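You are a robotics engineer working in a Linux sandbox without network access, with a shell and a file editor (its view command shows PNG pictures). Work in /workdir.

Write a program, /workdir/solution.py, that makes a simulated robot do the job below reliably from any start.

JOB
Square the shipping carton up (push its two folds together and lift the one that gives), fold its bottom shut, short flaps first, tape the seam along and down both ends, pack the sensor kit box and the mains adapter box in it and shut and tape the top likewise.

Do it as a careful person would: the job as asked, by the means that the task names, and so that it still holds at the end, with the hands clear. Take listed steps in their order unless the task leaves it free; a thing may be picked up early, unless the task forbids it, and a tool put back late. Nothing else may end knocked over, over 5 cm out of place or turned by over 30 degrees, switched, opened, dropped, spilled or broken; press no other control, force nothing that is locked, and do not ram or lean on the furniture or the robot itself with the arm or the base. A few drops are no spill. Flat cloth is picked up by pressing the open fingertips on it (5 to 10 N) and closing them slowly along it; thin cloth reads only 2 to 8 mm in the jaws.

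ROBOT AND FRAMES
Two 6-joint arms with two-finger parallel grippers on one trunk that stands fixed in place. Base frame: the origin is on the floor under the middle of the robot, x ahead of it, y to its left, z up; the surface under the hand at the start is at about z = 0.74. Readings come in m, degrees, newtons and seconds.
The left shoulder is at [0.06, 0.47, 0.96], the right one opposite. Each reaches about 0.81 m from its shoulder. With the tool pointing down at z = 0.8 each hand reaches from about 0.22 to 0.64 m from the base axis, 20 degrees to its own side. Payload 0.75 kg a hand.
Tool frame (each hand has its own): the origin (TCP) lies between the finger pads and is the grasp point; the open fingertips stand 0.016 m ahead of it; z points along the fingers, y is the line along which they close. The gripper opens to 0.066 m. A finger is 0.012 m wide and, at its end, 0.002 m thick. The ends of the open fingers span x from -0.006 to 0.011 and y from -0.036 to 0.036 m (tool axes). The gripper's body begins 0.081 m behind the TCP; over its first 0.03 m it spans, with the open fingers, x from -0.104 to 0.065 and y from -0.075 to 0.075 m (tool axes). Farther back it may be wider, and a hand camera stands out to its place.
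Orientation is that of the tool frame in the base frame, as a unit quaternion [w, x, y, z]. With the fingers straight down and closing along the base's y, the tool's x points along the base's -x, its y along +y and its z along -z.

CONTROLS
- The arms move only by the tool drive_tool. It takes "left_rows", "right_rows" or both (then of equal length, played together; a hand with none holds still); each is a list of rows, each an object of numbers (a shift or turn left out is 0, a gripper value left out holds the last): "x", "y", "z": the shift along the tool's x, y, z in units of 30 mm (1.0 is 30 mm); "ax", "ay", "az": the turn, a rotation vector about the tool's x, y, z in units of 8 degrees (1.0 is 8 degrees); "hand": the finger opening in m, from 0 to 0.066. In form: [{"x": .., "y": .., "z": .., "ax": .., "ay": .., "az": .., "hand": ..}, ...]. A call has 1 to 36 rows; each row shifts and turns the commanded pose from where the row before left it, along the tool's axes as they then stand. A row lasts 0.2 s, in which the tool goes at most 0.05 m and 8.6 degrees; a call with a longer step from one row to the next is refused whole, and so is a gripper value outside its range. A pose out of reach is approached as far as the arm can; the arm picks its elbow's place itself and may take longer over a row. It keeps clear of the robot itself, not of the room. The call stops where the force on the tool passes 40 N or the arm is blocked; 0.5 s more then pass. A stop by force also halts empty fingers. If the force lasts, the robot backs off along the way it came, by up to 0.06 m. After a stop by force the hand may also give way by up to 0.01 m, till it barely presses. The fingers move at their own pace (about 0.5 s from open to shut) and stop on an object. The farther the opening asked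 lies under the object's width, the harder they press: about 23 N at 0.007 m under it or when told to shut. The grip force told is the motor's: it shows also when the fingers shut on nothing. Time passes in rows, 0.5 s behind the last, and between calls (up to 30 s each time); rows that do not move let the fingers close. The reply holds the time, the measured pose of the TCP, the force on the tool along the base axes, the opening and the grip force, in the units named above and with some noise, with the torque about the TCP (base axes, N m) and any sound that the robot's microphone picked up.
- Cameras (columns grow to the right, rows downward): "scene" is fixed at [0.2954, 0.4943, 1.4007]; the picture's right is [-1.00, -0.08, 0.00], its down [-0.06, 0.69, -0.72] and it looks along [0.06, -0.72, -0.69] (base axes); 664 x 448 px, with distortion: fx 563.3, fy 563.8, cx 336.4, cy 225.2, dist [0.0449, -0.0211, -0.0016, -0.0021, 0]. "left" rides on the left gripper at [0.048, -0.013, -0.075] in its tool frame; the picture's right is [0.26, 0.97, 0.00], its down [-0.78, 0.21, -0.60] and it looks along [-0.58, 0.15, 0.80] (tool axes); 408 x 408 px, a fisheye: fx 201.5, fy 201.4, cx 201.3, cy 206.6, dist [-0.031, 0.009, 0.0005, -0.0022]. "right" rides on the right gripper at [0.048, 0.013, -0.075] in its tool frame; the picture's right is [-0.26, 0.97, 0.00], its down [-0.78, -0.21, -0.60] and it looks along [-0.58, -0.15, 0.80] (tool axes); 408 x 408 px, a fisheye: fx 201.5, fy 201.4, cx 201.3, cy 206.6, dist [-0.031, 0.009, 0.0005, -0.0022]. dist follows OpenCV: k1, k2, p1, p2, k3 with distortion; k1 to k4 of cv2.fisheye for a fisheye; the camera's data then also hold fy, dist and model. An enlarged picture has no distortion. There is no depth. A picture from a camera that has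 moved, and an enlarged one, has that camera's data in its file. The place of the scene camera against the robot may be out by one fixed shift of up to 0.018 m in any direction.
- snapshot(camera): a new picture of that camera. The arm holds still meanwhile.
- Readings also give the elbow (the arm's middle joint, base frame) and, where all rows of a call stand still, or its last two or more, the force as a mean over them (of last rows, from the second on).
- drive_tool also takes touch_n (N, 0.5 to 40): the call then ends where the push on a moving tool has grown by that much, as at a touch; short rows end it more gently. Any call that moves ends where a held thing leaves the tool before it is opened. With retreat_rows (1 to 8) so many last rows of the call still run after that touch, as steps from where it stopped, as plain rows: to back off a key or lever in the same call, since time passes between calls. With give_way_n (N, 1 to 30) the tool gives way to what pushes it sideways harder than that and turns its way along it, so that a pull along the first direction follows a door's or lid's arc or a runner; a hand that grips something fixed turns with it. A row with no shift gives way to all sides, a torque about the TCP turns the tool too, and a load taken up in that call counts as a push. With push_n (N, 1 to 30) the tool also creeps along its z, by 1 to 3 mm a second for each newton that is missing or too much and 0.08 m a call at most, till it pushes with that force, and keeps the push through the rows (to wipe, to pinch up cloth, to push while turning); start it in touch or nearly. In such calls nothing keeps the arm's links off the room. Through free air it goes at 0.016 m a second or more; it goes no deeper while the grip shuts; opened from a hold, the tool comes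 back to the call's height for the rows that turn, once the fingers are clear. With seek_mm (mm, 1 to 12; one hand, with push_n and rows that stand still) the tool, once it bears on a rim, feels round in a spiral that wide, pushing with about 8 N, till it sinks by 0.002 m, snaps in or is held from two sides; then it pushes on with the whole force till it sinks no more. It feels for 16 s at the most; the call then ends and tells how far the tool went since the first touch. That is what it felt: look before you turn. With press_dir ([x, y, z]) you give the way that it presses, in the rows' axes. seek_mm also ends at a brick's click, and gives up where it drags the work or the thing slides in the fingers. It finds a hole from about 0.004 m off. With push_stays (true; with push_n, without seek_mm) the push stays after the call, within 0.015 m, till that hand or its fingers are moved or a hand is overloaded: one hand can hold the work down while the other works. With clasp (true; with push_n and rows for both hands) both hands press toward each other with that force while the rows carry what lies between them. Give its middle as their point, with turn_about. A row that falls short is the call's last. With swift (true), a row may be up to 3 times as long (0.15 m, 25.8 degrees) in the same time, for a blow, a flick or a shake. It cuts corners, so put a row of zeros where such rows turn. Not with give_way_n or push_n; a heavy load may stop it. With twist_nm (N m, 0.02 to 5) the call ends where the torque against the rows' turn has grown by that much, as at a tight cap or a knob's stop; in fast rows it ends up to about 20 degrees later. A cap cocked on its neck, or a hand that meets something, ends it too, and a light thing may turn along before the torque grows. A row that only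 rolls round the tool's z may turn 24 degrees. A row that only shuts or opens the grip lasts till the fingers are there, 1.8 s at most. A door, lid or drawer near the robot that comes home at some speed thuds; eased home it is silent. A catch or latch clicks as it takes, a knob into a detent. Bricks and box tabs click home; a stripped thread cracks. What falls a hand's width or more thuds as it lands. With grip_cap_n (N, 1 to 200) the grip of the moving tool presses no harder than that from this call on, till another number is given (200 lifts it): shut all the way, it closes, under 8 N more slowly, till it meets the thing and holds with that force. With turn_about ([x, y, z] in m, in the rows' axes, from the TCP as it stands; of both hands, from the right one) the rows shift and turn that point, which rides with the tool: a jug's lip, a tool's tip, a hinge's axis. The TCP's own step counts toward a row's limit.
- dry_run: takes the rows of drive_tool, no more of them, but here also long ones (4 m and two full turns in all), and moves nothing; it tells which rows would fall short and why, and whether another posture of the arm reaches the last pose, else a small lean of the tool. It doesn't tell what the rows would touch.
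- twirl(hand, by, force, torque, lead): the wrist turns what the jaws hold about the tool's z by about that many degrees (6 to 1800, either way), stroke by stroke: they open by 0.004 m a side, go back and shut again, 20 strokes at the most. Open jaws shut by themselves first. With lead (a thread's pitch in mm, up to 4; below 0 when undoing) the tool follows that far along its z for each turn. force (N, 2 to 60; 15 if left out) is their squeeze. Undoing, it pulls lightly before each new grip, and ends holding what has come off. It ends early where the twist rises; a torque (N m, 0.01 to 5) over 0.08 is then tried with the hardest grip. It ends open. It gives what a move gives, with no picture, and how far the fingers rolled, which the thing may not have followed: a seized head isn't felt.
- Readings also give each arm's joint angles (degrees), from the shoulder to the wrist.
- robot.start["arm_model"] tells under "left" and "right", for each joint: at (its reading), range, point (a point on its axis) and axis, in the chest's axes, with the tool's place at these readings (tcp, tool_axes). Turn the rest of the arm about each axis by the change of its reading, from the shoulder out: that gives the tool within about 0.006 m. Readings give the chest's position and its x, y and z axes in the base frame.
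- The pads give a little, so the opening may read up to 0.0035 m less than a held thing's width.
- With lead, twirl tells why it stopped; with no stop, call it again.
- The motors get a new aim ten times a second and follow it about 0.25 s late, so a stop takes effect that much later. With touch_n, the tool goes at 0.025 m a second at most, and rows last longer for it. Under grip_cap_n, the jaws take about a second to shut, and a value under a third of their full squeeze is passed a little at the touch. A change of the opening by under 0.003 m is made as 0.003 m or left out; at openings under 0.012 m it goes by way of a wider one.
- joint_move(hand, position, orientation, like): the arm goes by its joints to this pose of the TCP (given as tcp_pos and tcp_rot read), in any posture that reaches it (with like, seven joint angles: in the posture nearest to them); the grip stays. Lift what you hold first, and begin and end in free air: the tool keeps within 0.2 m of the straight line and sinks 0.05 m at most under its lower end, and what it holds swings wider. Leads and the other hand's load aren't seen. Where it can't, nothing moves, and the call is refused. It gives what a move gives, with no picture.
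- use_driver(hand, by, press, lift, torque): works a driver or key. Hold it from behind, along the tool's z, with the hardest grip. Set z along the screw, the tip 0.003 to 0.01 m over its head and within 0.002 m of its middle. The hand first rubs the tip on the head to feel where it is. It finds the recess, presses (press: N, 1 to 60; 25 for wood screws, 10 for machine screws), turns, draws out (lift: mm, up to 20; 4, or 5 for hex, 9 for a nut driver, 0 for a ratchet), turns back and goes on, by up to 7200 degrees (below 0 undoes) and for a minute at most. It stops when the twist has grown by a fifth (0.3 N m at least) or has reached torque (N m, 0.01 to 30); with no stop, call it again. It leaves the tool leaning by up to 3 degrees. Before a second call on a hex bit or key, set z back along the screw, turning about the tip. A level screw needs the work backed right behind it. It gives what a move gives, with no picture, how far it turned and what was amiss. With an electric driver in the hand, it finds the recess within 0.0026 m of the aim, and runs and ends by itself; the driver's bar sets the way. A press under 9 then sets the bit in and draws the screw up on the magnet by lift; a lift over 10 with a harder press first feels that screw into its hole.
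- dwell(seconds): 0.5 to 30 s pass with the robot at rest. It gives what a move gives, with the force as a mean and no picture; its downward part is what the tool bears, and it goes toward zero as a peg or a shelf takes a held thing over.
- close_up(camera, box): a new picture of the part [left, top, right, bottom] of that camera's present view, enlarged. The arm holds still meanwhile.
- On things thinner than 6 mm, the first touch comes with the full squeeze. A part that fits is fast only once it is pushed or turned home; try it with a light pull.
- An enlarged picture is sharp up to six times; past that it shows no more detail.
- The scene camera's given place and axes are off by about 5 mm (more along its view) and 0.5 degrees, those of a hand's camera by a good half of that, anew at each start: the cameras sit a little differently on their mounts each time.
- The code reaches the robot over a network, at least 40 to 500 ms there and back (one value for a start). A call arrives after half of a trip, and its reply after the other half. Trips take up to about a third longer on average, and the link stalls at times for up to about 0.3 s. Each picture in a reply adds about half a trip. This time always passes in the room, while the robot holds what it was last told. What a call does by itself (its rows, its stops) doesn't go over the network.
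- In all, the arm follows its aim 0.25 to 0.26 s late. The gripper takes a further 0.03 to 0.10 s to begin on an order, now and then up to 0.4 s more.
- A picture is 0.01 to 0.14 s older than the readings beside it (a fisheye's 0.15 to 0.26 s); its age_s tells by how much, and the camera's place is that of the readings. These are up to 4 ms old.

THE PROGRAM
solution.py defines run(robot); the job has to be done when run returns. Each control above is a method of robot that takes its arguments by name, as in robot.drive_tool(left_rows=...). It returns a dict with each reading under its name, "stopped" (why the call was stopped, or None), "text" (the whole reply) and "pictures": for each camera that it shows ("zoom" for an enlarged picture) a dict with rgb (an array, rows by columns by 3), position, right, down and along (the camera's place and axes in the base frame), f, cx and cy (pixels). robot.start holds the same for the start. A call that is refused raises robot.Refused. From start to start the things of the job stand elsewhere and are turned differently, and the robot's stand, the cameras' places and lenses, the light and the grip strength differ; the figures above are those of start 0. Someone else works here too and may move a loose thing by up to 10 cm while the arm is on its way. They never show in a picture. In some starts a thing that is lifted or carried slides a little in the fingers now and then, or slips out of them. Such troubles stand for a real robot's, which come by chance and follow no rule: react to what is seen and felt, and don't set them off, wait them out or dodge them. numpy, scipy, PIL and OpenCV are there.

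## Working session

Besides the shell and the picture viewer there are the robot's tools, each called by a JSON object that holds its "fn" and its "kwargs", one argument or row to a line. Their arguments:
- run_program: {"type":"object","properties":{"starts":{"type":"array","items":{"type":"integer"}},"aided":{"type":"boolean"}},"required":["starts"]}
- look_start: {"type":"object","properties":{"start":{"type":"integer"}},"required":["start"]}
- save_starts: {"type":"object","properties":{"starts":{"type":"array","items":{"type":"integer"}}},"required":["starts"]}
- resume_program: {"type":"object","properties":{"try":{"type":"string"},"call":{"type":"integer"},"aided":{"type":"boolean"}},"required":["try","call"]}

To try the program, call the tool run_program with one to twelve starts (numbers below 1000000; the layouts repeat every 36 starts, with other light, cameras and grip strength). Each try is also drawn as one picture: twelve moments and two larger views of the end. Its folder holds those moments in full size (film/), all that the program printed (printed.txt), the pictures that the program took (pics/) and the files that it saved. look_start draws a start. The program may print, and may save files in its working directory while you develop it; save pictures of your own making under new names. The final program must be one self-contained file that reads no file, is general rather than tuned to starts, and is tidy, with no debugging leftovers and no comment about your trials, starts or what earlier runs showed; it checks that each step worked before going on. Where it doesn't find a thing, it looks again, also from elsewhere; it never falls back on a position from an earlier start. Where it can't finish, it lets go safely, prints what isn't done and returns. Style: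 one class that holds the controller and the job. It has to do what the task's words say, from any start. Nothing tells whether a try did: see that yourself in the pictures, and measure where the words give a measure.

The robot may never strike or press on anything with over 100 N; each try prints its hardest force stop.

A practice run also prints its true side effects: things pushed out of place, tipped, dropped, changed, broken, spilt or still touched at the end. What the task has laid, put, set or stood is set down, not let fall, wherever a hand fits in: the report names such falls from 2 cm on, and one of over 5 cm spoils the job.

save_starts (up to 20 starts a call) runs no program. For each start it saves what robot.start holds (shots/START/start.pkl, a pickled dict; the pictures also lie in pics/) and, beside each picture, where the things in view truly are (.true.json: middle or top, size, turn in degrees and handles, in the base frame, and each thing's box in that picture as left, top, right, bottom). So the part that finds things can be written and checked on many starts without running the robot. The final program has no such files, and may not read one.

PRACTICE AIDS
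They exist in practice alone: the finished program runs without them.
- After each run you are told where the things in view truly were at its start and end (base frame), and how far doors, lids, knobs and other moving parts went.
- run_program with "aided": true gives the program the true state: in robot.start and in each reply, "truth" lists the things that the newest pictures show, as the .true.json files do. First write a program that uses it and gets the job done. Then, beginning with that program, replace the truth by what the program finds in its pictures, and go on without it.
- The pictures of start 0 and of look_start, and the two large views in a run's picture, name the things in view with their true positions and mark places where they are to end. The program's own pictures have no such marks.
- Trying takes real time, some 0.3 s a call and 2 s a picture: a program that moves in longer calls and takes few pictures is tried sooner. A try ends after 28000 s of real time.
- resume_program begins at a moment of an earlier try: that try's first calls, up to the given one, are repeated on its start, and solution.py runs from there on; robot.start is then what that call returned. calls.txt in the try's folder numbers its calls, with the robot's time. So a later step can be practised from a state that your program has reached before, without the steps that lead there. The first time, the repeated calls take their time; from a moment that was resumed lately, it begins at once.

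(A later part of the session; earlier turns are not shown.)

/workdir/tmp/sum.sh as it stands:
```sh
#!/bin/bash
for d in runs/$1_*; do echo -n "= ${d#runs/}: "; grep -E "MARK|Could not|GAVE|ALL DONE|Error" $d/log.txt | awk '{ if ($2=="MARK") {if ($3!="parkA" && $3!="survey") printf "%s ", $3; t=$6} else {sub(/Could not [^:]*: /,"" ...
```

```bash
cd /workdir && tmp/sum.sh 113 2>&1 | cut -c1-260 | head -150
```

```text
= 113_start10: parkK lined popped stood short shut1 carried mid laid taped1 flipped [stopped in row 5 (left hand): the force on the tool passed its limit a] A K near shut2 carried mid laid taped2 [ALL DONE] t=1278.1
= 113_start12: parkK lined popped stood short shut1 carried mid laid taped1 flipped [stopped in row 8 (left hand): the force on the tool passed its limit a] [stopped in row 8 (left hand): the force on the tool passed its limit a] A [the long flaps don't stay o
= 113_start13: parkK lined popped stood short shut1 carried [the roller is stuck.] [no hand can reach.] [no hand can reach.] [GAVE UP taped1] t=418.8
= 113_start14: parkK lined popped stood short shut1 carried mid laid taped1 flipped [stopped in row 8 (left hand): the force on the tool passed its limit a] A K near shut2 carried mid laid taped2 [ALL DONE] t=1093.2
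= 113_start16: parkK lined popped stood short shut1 carried mid laid taped1 flipped [stopped in row 8 (left hand): the force on the tool passed its limit a] [stopped in row 8 (left hand): the force on the tool passed its limit a] [stopped in row 8 (left hand):
= 113_start17: parkK lined [the flat carton doesn't open.] lined [the flat carton doesn't open.] lined [the flat carton doesn't open.] [GAVE UP popped] t=255.4
= 113_start19: parkK lined popped stood short shut1 carried mid laid taped1 flipped [stopped in row 8 (left hand): the force on the tool passed its limit a] [the long flaps don't stay open.] [stopped in row 8 (left hand): the force on the tool passed its limit
= 113_start20: parkK lined popped stood short shut1 carried mid laid taped1 flipped A [can't find the sensor kit box.] K near [the far flap didn't go down.] shut2 carried [the roller is stuck.] carried [the roller is stuck.] carried mid [the roller is stuck.] 
= 113_start21: parkK lined popped stood short shut1 carried mid laid taped1 flipped A K near shut2 carried mid laid taped2 [ALL DONE] t=1118.6
= 113_start3: parkK lined popped stood short shut1 carried mid laid taped1 flipped [stopped in row 8 (left hand): the force on the tool passed its limit a] [stopped in row 8 (left hand): the force on the tool passed its limit a] [can't find the carton.] [GAVE 
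= 113_start6: parkK lined popped stood short shut1 carried mid laid taped1 flipped A [the sensor kit box isn't in the carton.] [no hand can reach.] [no hand can reach.] [GAVE UP K] t=737.1
= 113_start9: parkK lined popped stood short [the far flap didn't go down.] shut1 carried mid laid taped1 flipped [stopped in row 8 (left hand): the force on the tool passed its limit a] A K near [the far flap didn't go down.] shut2 carried [the roller is stuc
```

```bash
cd /workdir && wc -l src/*.py dev/*.py && cat src/e_job.py
```

```text
   166 src/a_geom.py
   260 src/b_see.py
   331 src/c_arm.py
   191 src/d_sight.py
   602 src/e_job.py
   357 src/f_tape.py
    43 dev/aid.py
    18 dev/all.py
    25 dev/exp1.py
     2 dev/fake.py
    84 dev/harness.py
    16 dev/layouts.py
   236 dev/lib.py
    54 dev/offline.py
    26 dev/vis.py
  2411 total
class Job(Sight):
    def __init__(self, robot):
        super().__init__(robot)
        self.stance, self.flaps, self.shear = "flat", dict.fromkeys(FLAPS, 0.0), 0.0
        self.last_seen, self.views, self.packed = [], [], set()
        self.pitches = cycle((58, 54, 61))
        self.gun_home, self.steer, self.firmness = None, 0.0, 1.0
        self.strip_laid, self.torn, self.rips = False, False, 0

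    def station(self):
        """How far ahead the carton is worked on: clear of the table's edge and of what stands at the back left."""
        fronts = [centre[0] - half[0] for name, (centre, half, _) in self.solids.items() if "clutter" in name and 0.05 < centre[1] < 0.4]
        return max(min([0.5, *fronts]) - 0.11, self.edge + 0.11)

    def middle(self):
        return vec(self.station(), 0, 90)

    # ---- the two boxes

    def grips_on(self, name):
        centre, yaw = self.things[name]
        tools = [(aim(yaw + back, pitch, roll), 1 + pitch / 45 - roll / 900) for back in (0, 180) for pitch in (90, 76, 62, 48)
                 for roll in (0, 180)]
        return [(h, [(centre + Z * up - R[:, 2] * off, R) for up, off in ((0.012, 0.08), (0.012, 0), (0.07, 0))], merit)
                for h in HANDS for R, merit in tools]

    def come_to(self, name, choice, width=0.066, within=0.02):
        """Take a hand to the start of the way that `choice()` gives for a thing, until the thing is seen to have stayed.

        Gives the hand, and the way moved to where the thing now shows."""
        for _ in range(4):
            before, yaw = self.things[name]
            chosen = choice()
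            self.stand_by(*(h for h in HANDS if chosen[0] not in (h, None)))
            (hand, way), = self.approach(chosen, grip=width).items()
            if self.recheck(name, [self.look(hand)]) < within:
                self.note("pick " + name)
                centre, now = self.things[name]
                swing = turn(2, wrap(now - yaw, 180))
                return hand, [(centre + swing @ (p - before), swing @ R) for p, R in way]
        raise Trouble(f"the {name} doesn't stay put")

    def pick(self, name, grips):
        """Lift a box by the best of the grips that `grips(name)` offers; gives the hand."""
        hand, way = self.come_to(name, lambda: self.choose(grips(name), [name], 0.066))
        self.go(0.015, **{hand: blend(way[0], way[1], 0.6)})
        self.settle(hand)
        self.go(0.01, **{hand: way[1]})
        self.grip(**{hand: 0.03})
        if not 0.037 < self.opening(hand) < 0.059:
            self.release(hand)
            raise Trouble(f"the grip on the {name} missed")
        (p, R), (centre, yaw) = self.pose(hand), self.things[name]
        self.hold(hand, name, R.T @ (centre - p) * (1, 0, 1), way[1][1].T @ turn(2, yaw), BOX_BALLS)
        del self.solids[name]
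        self.go(0.012, **{hand: way[2]})
        return hand

    def hold(self, hand, name, offset, axes, balls):
        """Note what a hand holds, and where its middle and its axes lie in the tool's frame."""
        self.held[hand] = dict(name=name, offset=offset, axes=axes, width=self.opening(hand),
                               balls=np.c_[offset + balls[:, :3] @ axes.T, balls[:, 3]])

    def drawing_choice(self, name):
        """A way to draw a box towards the middle of the table with a fingertip on its lid."""
        centre, yaw = self.things[name]
        pull = 0.08 * unit(vec(self.station(), 0.05, centre[2]) - centre)
        ahead, options = heading(yaw) * np.sign(heading(yaw) @ pull), []
        for h, lead, swing, pitch, roll in product(HANDS, (0.15, 0.36), (0, -25, 25, -50, 50), (55, 45, 70, 39, 85), (90, -90, 0)):
            point = centre + Z * 0.02 + ahead * lead * BOXES[name][0]
            R = aim(bearing(point - self.shoulder[h]) + swing, pitch, roll)
            moves = (Z * 0.04 - 0.04 * R[:, 2], Z * 0.025, 0 * Z, pull, pull + Z * 0.04, pull + Z * 0.05 - 0.05 * R[:, 2])
            options.append((h, [tips_at(point + move, R) for move in moves], 1 - lead - 0.2 * (pitch < 40)))
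        return self.choose(options, [name], 0)

    def draw_nearer(self, name):
        """Draw a box that can't be gripped where it lies into the open."""
        hand, way = self.come_to(name, partial(self.drawing_choice, name))
        centre, yaw = self.things[name]
        self.grip(**{hand: 0})
        self.go(0.012, **{hand: way[1]})
        self.go(0.008, push={hand: -5 * Z}, **{hand: way[2]})
        self.go(0.008, **{hand: way[3]})
        self.go(0.012, push={hand: np.zeros(3)}, **{hand: way[4]})
        self.note_place(name, (*(centre + way[3][0] - way[2][0])[:2], yaw))
        self.go(0.02, {hand: 0.066}, **{hand: way[5]})
        self.recheck(name, [self.look(hand)])

    def put_on_deck(self, hand):
        name, offset, axes = (self.held[hand][key] for key in ("name", "offset", "axes"))
        spots = [vec(0.1, y, DECK + 0.02) for y in (0.085, -0.045, 0.215)]
        spots = [spot for spot in spots if all(np.linalg.norm(spot - self.things[other][0]) > 0.12 for other in BOXES if other != name)]
        options = [(hand, [(spot + Z * up - R @ offset, R) for up in (0.06, 0.003, 0.07)], 0.7 ** k)
                   for k, spot in enumerate(spots) for yaw in range(0, 360, 30) for R in [turn(2, yaw) @ axes.T]]
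        way = self.approach(self.choose(options, ["load"]))[hand]
        self.go(0.008, **{hand: way[1]})
        self.release(hand)
        p, R = way[1]
        self.note_place(name, (*(p + R @ offset)[:2], bearing(R @ axes[:, 0])), DECK)
        self.go(0.015, **{hand: way[2]})
        self.stand_by(hand)

    def clear_table(self):
        """Set both boxes aside, the easier one first."""
        for name in sorted(BOXES, key=lambda name: -max(self.choose(self.grips_on(name), [name], 0.066)[3], self.drawing_choice(name)[3] / 10)):
            self.park(name)
            self.mark('parkA')

    def park(self, name):
        """Set a box aside on the robot's deck, which clears the table and brings it within the left hand's reach."""
        if self.things[name][0][2] > DECK and self.choose(self.deck_grips(name), [name], 0.066)[0]:
            return
        for _ in range(3):
            if self.choose(self.grips_on(name), [name], 0.066)[3] > 3:
                break
            self.draw_nearer(name)
        self.put_on_deck(self.pick(name, self.grips_on))

    # ---- opening the carton

    def see_pack(self):
        centre = self.things[PACK][0]
        attitudes = [(yaw, pitch) for pitch in (70, 58) for yaw in (55, 30, 80)]
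        return self.recheck(PACK, [self.watch("right", centre, attitudes, 0.24)])

    def touch_down(self, ways):
        """Press the fingertips down at their ways' second poses; gives the ways, moved to the height at which they bear."""
        self.go(0.012, **{h: (way[1][0] + Z * 0.012, way[1][1]) for h, way in ways.items()})
        self.go(0.002, push={h: -4 * Z for h in ways}, **{h: (way[1][0] - Z * 0.002, way[1][1]) for h, way in ways.items()})
        return {h: [(p + Z * (self.pose(h)[0][2] - way[1][0][2] + 0.0012), R) for p, R in way] for h, way in ways.items()}

    def sliding_options(self, hand, goal, swing, reaches):
        """Ways for a fingertip amid a wall of the flat carton, on its hand's side, to slide the carton to a goal and turn it."""
        (centre, yaw), options = self.things[PACK], []
        side = heading(yaw) * SIDE[hand] * np.copysign(1, heading(yaw + swing / 2)[1])
        for reach, pitch, roll in product(reaches, (75, 62, 52), (90, -90)):
            points = [centre + (goal - centre) * share + turn(2, swing * share) @ side * reach + Z * 0.004 for share in np.linspace(0, 1, 4)]
            R = aim(bearing(points[2] - self.shoulder[hand]), pitch, roll)
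            if points[0][0] > self.edge + 0.02:
                options.append((hand, [tips_at(p, R) for p in (points[0] + Z * 0.045, *points, points[-1] + Z * 0.05)], 1 - abs(reach - 0.12)))
        return options

    def opening_room(self, centre, yaw, pitch):
        return min(10, least(self.opening_choices(centre, yaw, pitch)))

    def line_up_pack(self, pitch):
        """Slide the flat carton under the fingertips to where it can be opened, its folds to the left and right."""
        goals = [(vec(max(self.station() - nearer, self.edge + 0.115), y, TABLE + 0.007), square)
                 for nearer, square, y in product((0, 0.025, 0.05), (-90, -97), (-0.06, -0.045, -0.03))]
        goal, square = max(goals, key=lambda goal: min(self.opening_room(goal[0] + off, goal[1], pitch)
                                                       for off in (-0.015 * Y, 0.015 * Y, 0.01 * X)))
        if 'DRAW' in globals(): print('   goal', goal, square)
        for _ in range(7):
            self.see_pack()
            self.note("pack")
            centre, yaw = self.things[PACK]
            move, swing = goal - centre, np.clip(wrap(square - yaw), -40, 40)
            if np.linalg.norm(move) < 0.03 and abs(swing) < 9 and self.opening_room(centre, yaw, pitch) > 1:
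                return
            end = goal
            choices = [self.choose(self.sliding_options(h, end, swing, (0.12, 0.145, 0.08)), [PACK, "table"], 0) for h in HANDS]
            if not all(choice[0] for choice in choices):
                end, swing = centre + move * min(1, 0.12 / np.linalg.norm(move)), 0
                choices = [self.choose([way for h in HANDS for way in self.sliding_options(h, end, 0, (0, 0.08))], [PACK, "table"], 0)]
            ways = self.touch_down(self.approach(*choices, grip=0))
            self.go(0.01, push={h: 2 * unit(way[-2][0] - way[1][0] + 1e-6) - 3.5 * Z for h, way in ways.items()},
                    **{h: way[1:-1] for h, way in ways.items()})
            self.note("slid")
            self.go(0.012, push={h: np.zeros(3) for h in ways}, **{h: ways[h][-1] for h in ways})
            self.note_place(PACK, (*end[:2], yaw + swing))
            self.stand_by("left")
        raise Trouble("the flat carton doesn't slide into place")

    def opening_choices(self, centre, yaw, pitch):
        """Ways for the left hand to stop its fold, and for the right one to lift the other about the crease under it."""
        u, base = heading(yaw), vec(*centre[:2], TABLE)
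        stops = [(-0.197, 0.06), (-0.197, 0.001), (-0.172, 0.001), (-0.22, 0.008), (-0.27, 0.04)]
        heel = (0.194, 0.011 * heading(pitch)[0], 0)
        lifts = [(0.194, 0.06, 0), heel, heel, *((*((0.04, 0.002) + 0.154 * heading(a)[:2]), a) for a, _ in OPENING), (0.035, 0.195, 100)]
        left = [("left", [tips_at(base + u * s + Z * up, aim(yaw, 42, roll)) for s, up in stops], 1) for roll in (90, -90)]
        right = [("right", [tips_at(base + u * s + Z * up, aim(yaw + 180, np.interp(angle, (12, 55, 110), (pitch, *later))))
                            for s, up, angle in lifts], merit) for later, merit in (((78, 88), 1), ((74, 78), 0.6))]
        return self.choose(left, [PACK, "table"], 0), self.choose(right, [PACK, "table"], 0.03)

    def lift_fold(self, pitch):
        """Push the folds together and lift the right one, which gives, until the walls stand past the square.

        With its heel on the table, a finger at this pitch meets the fold on its crease, where the least force does."""
        centre, yaw = self.things[PACK]
        u, free = heading(yaw), {h: np.zeros(3) for h in HANDS}
        left, right = self.opening_choices(centre, yaw, pitch)
        lift, stop = self.touch_down({**self.approach(right, grip=0.03), **self.approach(left, grip=0)}).values()
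        self.go(push=free, left=stop[1], right=lift[1])
        self.settle(*HANDS, within=0.001)
        self.go(0.003, push={"left": 3.5 * u - 2 * Z}, left=[stop[1], *stop[1:3]])
        self.go(push={"left": 4 * u - 2 * Z, "right": -4 * u}, left=[stop[2]] * 6, right=lift[2])
        spans = []
        for k, (angle, force) in enumerate(OPENING):
            along, up, _ = force * heading(angle)
            poses = {"left": stop[2]} if k < 8 else {}
            self.go(0.008, push={"left": max(along, 1) * u - min(2.5 + k, 3) * Z, "right": -along * u - up * Z}, right=lift[k + 3], **poses)
            apart = self.tips("right") - self.tips("left")
            spans.append(np.linalg.norm(apart))
            self.note(f"pop {angle} {spans[-1]:.3f} {np.hypot(apart @ u - 2 * (LONG + SKIN), apart[2]):.3f}")
            slipped = k < 8 and np.hypot(apart @ u - 2 * (LONG + SKIN), apart[2]) < 0.125
            if slipped or (k == 4 and spans[4] > spans[1] - 0.01):
                self.go(0.01, push={"left": 3 * u - Z, "right": -3 * u}, left=stop[2], right=lift[3])
                self.go(0.01, push=free, left=stop[1::-1], right=[blend(lift[1], lift[0], 0.2), lift[0]])
                raise Trouble("the flat carton doesn't open")
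            if k == 5:
                del self.solids[PACK]
                self.place_carton("lying", *(centre - u * 0.03)[:2], yaw + 180, 20)
            if k == 7:
                self.go(0.015, push={"left": free["left"]}, left=stop[-2:])
        self.go(0.02, push=free, right=lift[-1])

    def square_up(self):
        if self.stance == "flat":
            pitch = next(self.pitches)
            self.line_up_pack(pitch)
            self.mark('lined')
            self.lift_fold(pitch)
        try:
            self.see_carton(spread=0.012, shear=12)
            require(self.shear < 50, "the carton has fallen flat again")
        except Trouble:
            self.stance, self.last_seen = "flat", []
            del self.solids["carton"]
            self.find(PACK)
            raise

    # ---- the opened carton

    def spot(self, along=0.0, across=0.0, up=0.0):
        """A point of the carton: along its seam to the left, across it to the near side, and up from its middle."""
        return self.carton[0] + self.carton[1] @ vec(along, across, up)

    def place_carton(self, stance, x, y, yaw, shear=0.0, **flaps):
        self.stance, self.place, self.shear = stance, vec(x, y, yaw), shear
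        self.flaps.update(flaps)
        self.carton = centre, C = carton_frame(stance, x, y, yaw, shear if stance == "lying" else 0)
        if stance == "lying":
            self.solids["carton"] = block(centre, (2 * (LONG + abs(C[:, 1] @ C[:, 0]) * WIDE), 0.25, 2 * (centre[2] - TABLE)), turn(2, yaw))
            return
        top = centre[2] + HIGH_HINGE
        self.solids["carton"] = block((x, y, (top + TABLE) / 2), (2 * (LONG + SKIN), 2 * (WIDE + SKIN), top - TABLE), C)
        for name, angle in self.flaps.items():
            hinge, axes = flap_frame(name, angle)
            size = (2 * abs(axes[:, 0] @ (LONG, WIDE, 0)), FLAP, 2 * SKIN)
            self.solids[name] = block(centre + C @ (hinge + axes[:, 1] * FLAP / 2), size, C @ axes)
< truncated lines 267-358 >
...up, (pitch, 0), (0.02, 0.025 + 2 * lean))
                       for pitch, up in product((0, 8, -8), (0.014, 0.028))]
            self.clasp(self.best_clasp(options), 0.05, 8)
            self.place_carton("inverted", *self.middle())
            self.see_carton(spread=0.012, shear=8)
        require(self.stance == "inverted", "the carton doesn't stand")

    def turning_choices(self, begin, end):
        return self.best_clasp([self.clasp_ways(begin, end, (0, roll), tool_roll, -0.018 * Z, (8, -8))
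                                for roll, tool_roll in product((180, -180), (180, 0))])

    def shows_tape(self, view, spots):
        """Which spots (along, across, up) of the carton show more of the tape's colour than the card on both sides."""
        points = np.array([[self.spot(along, across, up) for across in (on, -0.05, 0.05)] for along, on, up in spots])
        return tints(view, points)[..., 2] @ (1, -0.5, -0.5) * in_sight(view, points[:, 0]) > 0.12

    def is_bottom_up(self):
        """Upside down and shut or upright and open, the carton has the same outline; its tape tells which it is."""
        before = self.carton_state()
        self.place_carton("inverted", *self.place, **dict.fromkeys(FLAPS, 90.0))
        if np.any([self.shows_tape(view, SEAM) for view in self.views], 0).mean() < 0.6:
            self.place_carton("upright", *self.place, **dict(zip(FLAPS, before[1][4:] * (before[0] == "upright"))))
        self.last_seen = [self.carton_state()]
        return self.stance == "inverted"

    def turn_over(self):
        if self.is_bottom_up():
            places = [self.middle() + (-nearer, left, 0) for nearer, left in ((0, 0), (0, 0.025), (0.02, 0.025), (0.02, 0.05))]
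            place = max(places, key=lambda place: min(least(self.turning_choices(place - (0, 0.012, 0), place)), 8))
            self.carry(place, 0.015)
            self.clasp(self.turning_choices(self.place, place), 0.05, 6)
            self.place_carton("upright", *place, **dict.fromkeys(FLAPS, 0.0))
            self.last_seen = []
            self.see_carton(spread=0.012)
        require(not self.is_bottom_up(), "the carton is still upside down")

    def carry_choices(self, start, end, lift):
        """Ways to move the carton between two fingertips. These grip the card when they meet it squarely or at a wide slant."""
        stages = [(0, 0.03, 0.04), (0, 0, 0.03), (0, 0, 0)] + [(share, lift, 0) for share in np.linspace(0, 1, 4)]
        stages += [(1, 0.001, 0), (1, 0.001, 0.03), (1, 0.04, 0.05)]
        frames = [(*carton_frame(self.stance, *(start + (end - start) * share)), up, off) for share, up, off in stages]
        attitudes = list(product((0, 25, -25, 50, -50), (90, -90)))
        return [self.on_carton(h, [[tips_at(p + C @ (SIDE[h] * (LONG + SKIN + off), 0, 0.015 + up),
                                            C @ turn(0, cant) @ aim(90 + 90 * SIDE[h], 51, roll)) for p, C, up, off in frames]
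                                   for cant, roll in attitudes], 0, [1 - abs(cant) / 200 for cant, _ in attitudes])
                for h in HANDS]

    def carry(self, end, within=0.012):
        """Move the carton to a place (x, y, yaw); once it is packed, it slides."""
        for _ in range(3):
            if np.linalg.norm((self.place - end) * (1, 1, 0.003)) < within:
                return
            self.clasp(self.carry_choices(self.place, vec(*end), 0.015 * (self.stance == "inverted")), 0, 4.5)
            self.place_carton(self.stance, *end)
            self.see_carton()

    # ---- flaps

    def on_flap(self, name, angle, radius, off=0.0):
        """A point off the outer face of an upper flap that is folded in by `angle`, and the way to push it in."""
        hinge, axes = flap_frame(name, angle)
        return self.spot(*(hinge + axes @ (0, radius, SKIN + off))), -self.carton[1] @ axes[:, 2]

    def crease_choice(self, hand):
        """A way to fold a short flap right down with one finger and pinch it against its wall, so that it stays."""
        t, w = self.carton[1].T[:2]
        out = t * SIDE[hand]
        stages = [(0, 0.035, 22)] + [(a, 0.002, lean) for a, lean in zip(SHORT_FOLD, (22, 20, 16, 12, 8, 8))]
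        ways = []
        for pitch in (72, 64):
            way = []
            for angle, off, lean in stages:
                R = rotation(np.cross(Z, out) * np.radians(lean)) @ aim(bearing(-w), pitch)
                finger = R[:, 1] * np.sign(R[:, 1] @ out) * 0.034
                way.append(tips_at(self.on_flap(hand, angle, 0.045, off)[0] - w * 0.035 + finger, R))
            pinch = tips_at(self.spot(SIDE[hand] * (LONG - 0.002), -0.035, LOW_HINGE - 0.024), R)
            ways.append(way + [pinch, (pinch[0] + Z * 0.07 + out * 0.015, R), (pinch[0] + Z * 0.13 + out * 0.06, R)])
        return self.from_above(hand, ways, 0.066, [1, 0.8])

    def reach_flaps(self, **flaps):
        """Bring hands to flaps, each given as its name and its (angle, radius, distance off) stages; gives their ways.

        Closed fingertips come from their own side; two open ones on the near flap keep the carton from turning."""
        t, w = self.carton[1].T[:2]
        ways = {}
        for hand, (name, stages) in flaps.items():
            points = np.array([self.on_flap(name, *stage)[0] for stage in stages])
            outside, yaw, width = np.sign(stages[0][2]), bearing(-SIDE[hand] * t), 0
            if name in HANDS:
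                points, attitudes = points - 0.035 * w, product(yaw + vec(0, 12, -12), (42, 34), (90, -90))
            elif name == "near" and outside > 0:
                points, attitudes, width = points + 0.014 * t, product([bearing(-w)], (30, 38)), 0.066
            else:
                attitudes = product(yaw + outside * vec(12, 0, -15), (62, 55, 46) if outside > 0 else (47, 41))
            options = [[tips_at(p, aim(*attitude)) for p in points] for attitude in attitudes]
            choice = self.from_above(hand, options, width, [0.95 ** k for k in range(len(options))])
            ways.update(self.descend(choice, grip=width))
        return ways

    def back(self, hand, wall):
        """Put a hand against a wall, so that the carton can't slide away from the other; gives the way off."""
        off = 0.007 if wall == "far" else 0.001
        clear, backing = self.reach_flaps(**{hand: (wall, [(0, -0.014, 0.035), (0, -0.014, off)])})[hand]
        self.go(0.008, **{hand: backing})
        return {hand: [clear, (clear[0] + Z * 0.05, clear[1])]}

    def fold(self, ways, names, angles, force):
        """Go on through the hands' ways, pushing flaps through a row of angles; a hand without a way pushes back."""
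        push = {h: np.array([force * min(k, 1) * self.on_flap(names[h], min(angle, 90), 0)[1] for k, angle in enumerate(angles)])
                for h in ways}
        self.go(0.01, **{h: ways[h][1] for h in ways})
        self.note("fold 0")
        ways = {h: ways[h][1:len(angles) + 1] for h in ways}
        for h, mate in zip(HANDS, HANDS[::-1]):
            if h not in ways:
                ways[h], push[h] = [self.goal(h)] * len(angles), self.push[h] - push[mate] * (1, 1, 0)
        self.go(0.009, push=push, **ways)
        self.note("fold end")

    def crease(self, *hands):
        """Fold short flaps right down, and keep them pinched against their walls; gives the ways off."""
        ways = {}
        for h in hands:
            ways.update(self.descend(self.crease_choice(h), grip=0.066))
        self.fold(ways, {h: h for h in hands}, SHORT_FOLD, 3.5)
        self.go(0.01, push={h: np.zeros(3) for h in hands}, **{h: ways[h][-3] for h in hands})
        self.note("short down")
        down = [h for h in hands if self.pose(h)[0][2] - self.goal(h)[0][2] < 0.015]
        if down:
            self.grip(**dict.fromkeys(down, 0.004))
        self.note("pinched")
        self.place_carton(self.stance, *self.place, **{h: 98 if h in down else 30 for h in hands})
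        self.last_seen = []
        off = {h: ways[h][-2:] for h in hands}
        if len(down) < len(hands):
            self.unpinch(off)
            raise Trouble("a short flap didn't go down")
        return off

    def unpinch(self, ways):
        self.grip(**dict.fromkeys(ways, 0.066))
        self.go(0.02, **ways)

    def fold_flap(self, hand, name, last=90):
        """Fold a flap down and stay on it, pressing the carton to the table; gives the way off."""
        radius, lead = (0.042, 0) if name in HANDS else (0.057, 0.01 * (name == "near"))
        angles = np.linspace(np.clip(self.flaps[name] - 15, -12, 20), last, 6)
        stages = [(min(angles[0], self.flaps[name]), 0.04), (angles[0], 0.004)] + [(a, 0.004 - lead * heading(a)[0]) for a in angles[1:]]
        stages += [(65, 0.005), (40, 0.015), (25, 0.05)]
        ways = self.reach_flaps(**{hand: (name, [(angle, radius, off) for angle, off in stages])})
        self.fold(ways, {hand: name}, angles, 3.5 + 100 * lead)
        self.go(push={hand: -8 * Z}, **{hand: [self.goal(hand)] * 2})
        self.place_carton(self.stance, *self.place, **{name: last})
        self.note("long down")
        return {hand: ways[hand][-3:]}

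    def crease_backed(self, hand):
        """Crease one short flap while the other hand backs the other end; gives the way off."""
        mate = HANDS[hand == "left"]
        backing, off = self.back(mate, mate), self.crease(hand)
        self.go(0.015, push={mate: np.zeros(3)}, **backing)
        return off

    def let_up(self, ways, hand, name):
        """Leave a long flap, which springs back halfway, and check that the hand had it right down."""
        tips = self.tips(hand)
        self.go(0.012, push={h: np.zeros(3) for h in ways}, **ways)
        self.place_carton(self.stance, *self.place, **{n: 50 for n in ("near", "far") if self.flaps[n] > 80})
        self.last_seen = []
        self.see_carton()
        _, across, up = (tips - self.carton[0]) @ self.carton[1]
        if 'DRAW' in globals(): print('   let up', name, round(1000 * (WIDE - across * FLAPS[name][1])), round(1000 * (up - HIGH_HINGE)))
        down = np.degrees(np.arctan2(WIDE - across * FLAPS[name][1], max(up - HIGH_HINGE - 0.006, 0.008))) > 62
        self.place_carton(self.stance, *self.place, **{name: 50 if down else 15})
        self.last_seen = []
        require(down, f"the {name} flap didn't go down")

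    def folded(self, *names):
        return all(self.flaps[name] > (68 if name in HANDS else 32) for name in names)

    def shut_bottom(self):
        """The empty carton slides easily, so one hand always works against the other."""
        if standing := [h for h in HANDS if not self.folded(h)]:
            self.carry(self.middle(), 0.025)
            self.unpinch(self.crease(*HANDS) if len(standing) == 2 else self.crease_backed(*standing))
            self.see_carton()
            self.mark('short')
        require(self.folded(*HANDS), "a short flap stands out")
        for hand, name, mate, wall in (("right", "far", "left", "near"), ("left", "near", "right", "far")):
            if not self.folded(name):
                self.carry(self.middle(), 0.025)
                self.let_up({**self.back(mate, wall), **self.fold_flap(hand, name)}, hand, name)

    def shut_top(self):
        """Over the boxes the right flap can't be creased, so it is held until the near flap keeps it in."""
        if not self.folded("near"):
            self.carry(self.middle(), 0.025)
            if max(self.flaps["near"], self.flaps["far"]) > 10:
                self.splay_long_flaps()
            off = self.crease_backed("left")
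            self.fold_flap("right", "right", 116)
            self.unpinch(off)
            off = self.fold_flap("left", "near")
            self.shift(0.012, right=0.04 * Z - 0.06 * self.carton[1][:, 0])
            self.place_carton(self.stance, *self.place, right=90)
            self.let_up(off, "left", "near")
            self.mark('near')
        if not self.folded("far"):
            self.carry(self.middle(), 0.04)
            self.let_up({**self.fold_flap("left", "near"), **self.fold_flap("right", "far")}, "right", "far")

    def splay_long_flaps(self):
        """Bend each long flap outwards, so that a hand fits into the carton; the other hand holds it from inside."""
        names, angles = {"left": "near", "right": "far"}, (0, -25, -50, -72)
        stages = [(a, 0.052, -0.007) for a in angles] + [(-20, 0.052, -0.03), (0, 0.02, -0.025), (0, -0.008, -0.01)]
        ways = self.reach_flaps(**{h: (name, [(max(self.flaps[name], 0), 0.052, -0.03)] + stages) for h, name in names.items()})
        for hand, mate in (HANDS[::-1], HANDS):
            self.go(0.01, **{hand: ways[hand][1], mate: ways[mate][-2:]})
            self.fold({hand: ways[hand]}, names, angles, -3)
            self.go(0.012, push={h: np.zeros(3) for h in HANDS}, **{hand: ways[hand][-3], mate: ways[mate][-2:-4:-1]})
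        self.shift(0.02, **{h: Z * 0.06 + SIDE[h] * 0.02 * self.carton[1][:, 0] for h in HANDS})
        self.place_carton(self.stance, *self.place, near=-32, far=-32)
        self.see_carton()

    # ---- packing

    def deck_grips(self, name):
        centre, yaw = self.things[name]
        return [("left", [(centre + Z * up, aim(yaw + back, 83)) for up in (0.09, 0.021, 0.08)], 1) for back in (0, 180)]

    def is_packed(self, name):
        centre, C = self.carton
        return np.all(abs((self.things[name][0] - centre) @ C)[:2] < (LONG, WIDE))

    def pack(self, name):
        """Take a box from the deck and set it down in the carton, across the seam."""
        if not self.is_packed(name):
            self.park(name)
            self.carry(self.middle(), 0.025)
            if max(self.flaps["near"], self.flaps["far"]) > -18:
                self.splay_long_flaps()
            require(max(self.flaps["near"], self.flaps["far"]) < -18, "the long flaps don't stay open")
            self.pick(name, self.deck_grips)
            self.confirm_carton("right")
            w, way = self.carton[1][:, 1], []
            for along, height, lean in SET_DOWN[name]:
                R = rotation(w * np.radians(lean)) @ aim(bearing(-w), 83)
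                way.append((vec(*self.spot(along)[:2], TABLE + height) - R @ self.held["left"]["offset"], R))
            self.approach(self.choose([("left", way, 1)], ["load", "carton", *FLAPS], 0.066))
            for pose in way[1:]:
                self.go(0.008, left=pose)
                self.note("lower " + name)
                require(self.pose("left")[0][2] - pose[0][2] < 0.02, f"the {name} doesn't go down into the carton")
            self.release("left")
            self.note_place(name, (*self.spot(along)[:2], bearing(w)))
            self.go(0.01, left=way[-2::-1])
            self.recheck(name, [self.look("left")])
            self.see_carton()
            require(self.is_packed(name), f"the {name} isn't in the carton")
        del self.solids[name]
        self.packed.add(name)
```

```bash
cd /workdir && sed -n 265,360p src/e_job.py
```

```text
    def confirm_carton(self, hand):
        values, quality = self.fit_carton(self.carton_views(hand), *self.carton_state(), 0.008)
        if 'DRAW' in globals(): print('   confirm', ((values[:3] - self.place) * (1000, 1000, 1)).round(), round(quality, 2))
        require(quality > 0.42 and np.linalg.norm(values[:2] - self.place[:2]) < 0.02, "the carton has been moved")

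    def see_carton(self, spread=0.008, shear=3):
        """Fit the carton to new views: as it should now be or as it was last seen, there or nearby."""
        states = [self.carton_state(), *self.last_seen]
        for elsewhere in (False, True):
            views = self.overview("left", (75,)) + self.overview("right", (75,)) if elsewhere else self.carton_views(*HANDS)
            fits = []
            for move in NEARBY:
                for stance, guess in states:
                    moved = guess + np.r_[move, np.zeros(5)]
                    fits.append((stance, *self.fit_carton(views, stance, moved, 0.018 if any(move) else spread, shear)))
                stance, values, quality = max(fits, key=lambda fit: fit[2])
                if quality > 0.53:
                    break
            if quality > 0.42:
                self.place_carton(stance, *values[:4], **dict(zip(FLAPS, values[4:])))
                self.last_seen, self.views = [self.carton_state()], views
                self.seen(values, [fit[2] for fit in fits], states[0][1])
                return
        raise Trouble("can't find the carton")

    def clasp_ways(self, begin, end, rolls, tool_roll, contact, pitches, gaps=(0.035, 0.035)):
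        """Both hands' poses for clasping the short walls and rolling the carton over about its seam to a new place."""
        first, last = begin[2], end[2]
        start = vec(*begin[:2], MIDDLE_HEIGHT[self.stance])
        finish = vec(*end[:2], MIDDLE_HEIGHT["inverted" if self.stance == "lying" else "upright"] + 0.003)
        a, b = (centre + turn(2, yaw) @ turn(0, roll) @ contact for centre, yaw, roll in zip((start, finish), (first, last), rolls))
        middle = vec(*(a + b)[:2] / 2, 0.915)
        stages = [(a + Z * 0.03, first, 0, gaps), (a, first, 0, gaps), (a, first, 0, (0, 0)), (a + Z * 0.04, first, 0, (0, 0))]
        stages += [(middle, (first + last) / 2, share, (0, 0)) for share in np.linspace(0, 1, 7)]
        stages += [(b + Z * 0.03, last, 1, (0, 0)), (b, last, 1, (0, 0)), (b, last, 1, (0.035, 0.035)), (b + Z * 0.05, last, 1, (0.05, 0.05))]
        ways = {h: [] for h in HANDS}
        for point, yaw, share, offs in stages:
            C = turn(2, yaw) @ turn(0, rolls[0] + (rolls[1] - rolls[0]) * share)
            pitch = pitches[0] + (pitches[1] - pitches[0]) * (1 - np.cos(np.pi * share)) / 2
            for h, off in zip(HANDS, offs):
                tool = C @ aim(90 + 90 * SIDE[h], pitch, tool_roll)
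                ways[h].append(tips_at(point + C[:, 0] * SIDE[h] * (LONG + SKIN + off), tool))
        return ways

    def clasp(self, choices, width, force):
        """Go through both hands' ways, pressing the fingertips on the short walls from the third pose on."""
        ways = self.approach(*choices, grip=width)
        across = [unit(left[0] - right[0]) * force for left, right in zip(ways["left"], ways["right"])]
        for part, pace, pressing in ((slice(1, 2), 0.016, 0), (slice(2, 3), 0.008, 1), (slice(3, 4), 0.012, 1),
                                     (slice(4, -3), 0.013, 1), (slice(-3, -2), 0.008, 1), (slice(-2, None), 0.014, 0)):
            self.go(pace, push={h: -SIDE[h] * pressing * np.array(across[part]) for h in HANDS},
                    **{h: ways[h][part] for h in HANDS})
            self.note(f"clasp {part.start}")

    def on_carton(self, hand, ways, width, merits=None):
        options = [(hand, way, merit) for way, merit in zip(ways, merits or [1] * len(ways))]
        return self.choose(options, ["carton", *FLAPS], width)

    def best_clasp(self, options):
        return max(([self.on_carton(h, [ways[h]], 0.05) for h in HANDS] for ways in options), key=lambda pair: min(least(pair), 8))

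    def from_above(self, hand, ways, width, merits):
        return self.on_carton(hand, [[(way[0][0] + Z * 0.05, way[0][1])] + way for way in ways], width, merits)

    def descend(self, *choices, grip):
        """Bring hands down along ways that were chosen from above, and give the rest of these ways by hand."""
        ways = {h: way[1:] for h, way in self.approach(*choices, grip=grip, exactly=False).items()}
        self.go(0.015, **{h: way[0] for h, way in ways.items()})
        self.settle(*ways)
        return ways

    def stand_up(self):
        """Clasp the lying carton square and stand it on its top flaps."""
        if self.stance == "lying":
            lean = WIDE * np.sin(np.radians(self.shear))
            self.place[:2] += heading(self.place[2])[:2] * lean
            options = [self.clasp_ways(self.place, self.middle(), (-90, 0), 0, -Y * up, (pitch, 0), (0.02, 0.025 + 2 * lean))
                       for pitch, up in product((0, 8, -8), (0.014, 0.028))]
            self.clasp(self.best_clasp(options), 0.05, 8)
            self.place_carton("inverted", *self.middle())
            self.see_carton(spread=0.012, shear=8)
        require(self.stance == "inverted", "the carton doesn't stand")

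    def turning_choices(self, begin, end):
        return self.best_clasp([self.clasp_ways(begin, end, (0, roll), tool_roll, -0.018 * Z, (8, -8))
                                for roll, tool_roll in product((180, -180), (180, 0))])

    def shows_tape(self, view, spots):
        """Which spots (along, across, up) of the carton show more of the tape's colour than the card on both sides."""
        points = np.array([[self.spot(along, across, up) for across in (on, -0.05, 0.05)] for along, on, up in spots])
        return tints(view, points)[..., 2] @ (1, -0.5, -0.5) * in_sight(view, points[:, 0]) > 0.12

    def is_bottom_up(self):
        """Upside down and shut or upright and open, the carton has the same outline; its tape tells which it is."""
        before = self.carton_state()
```

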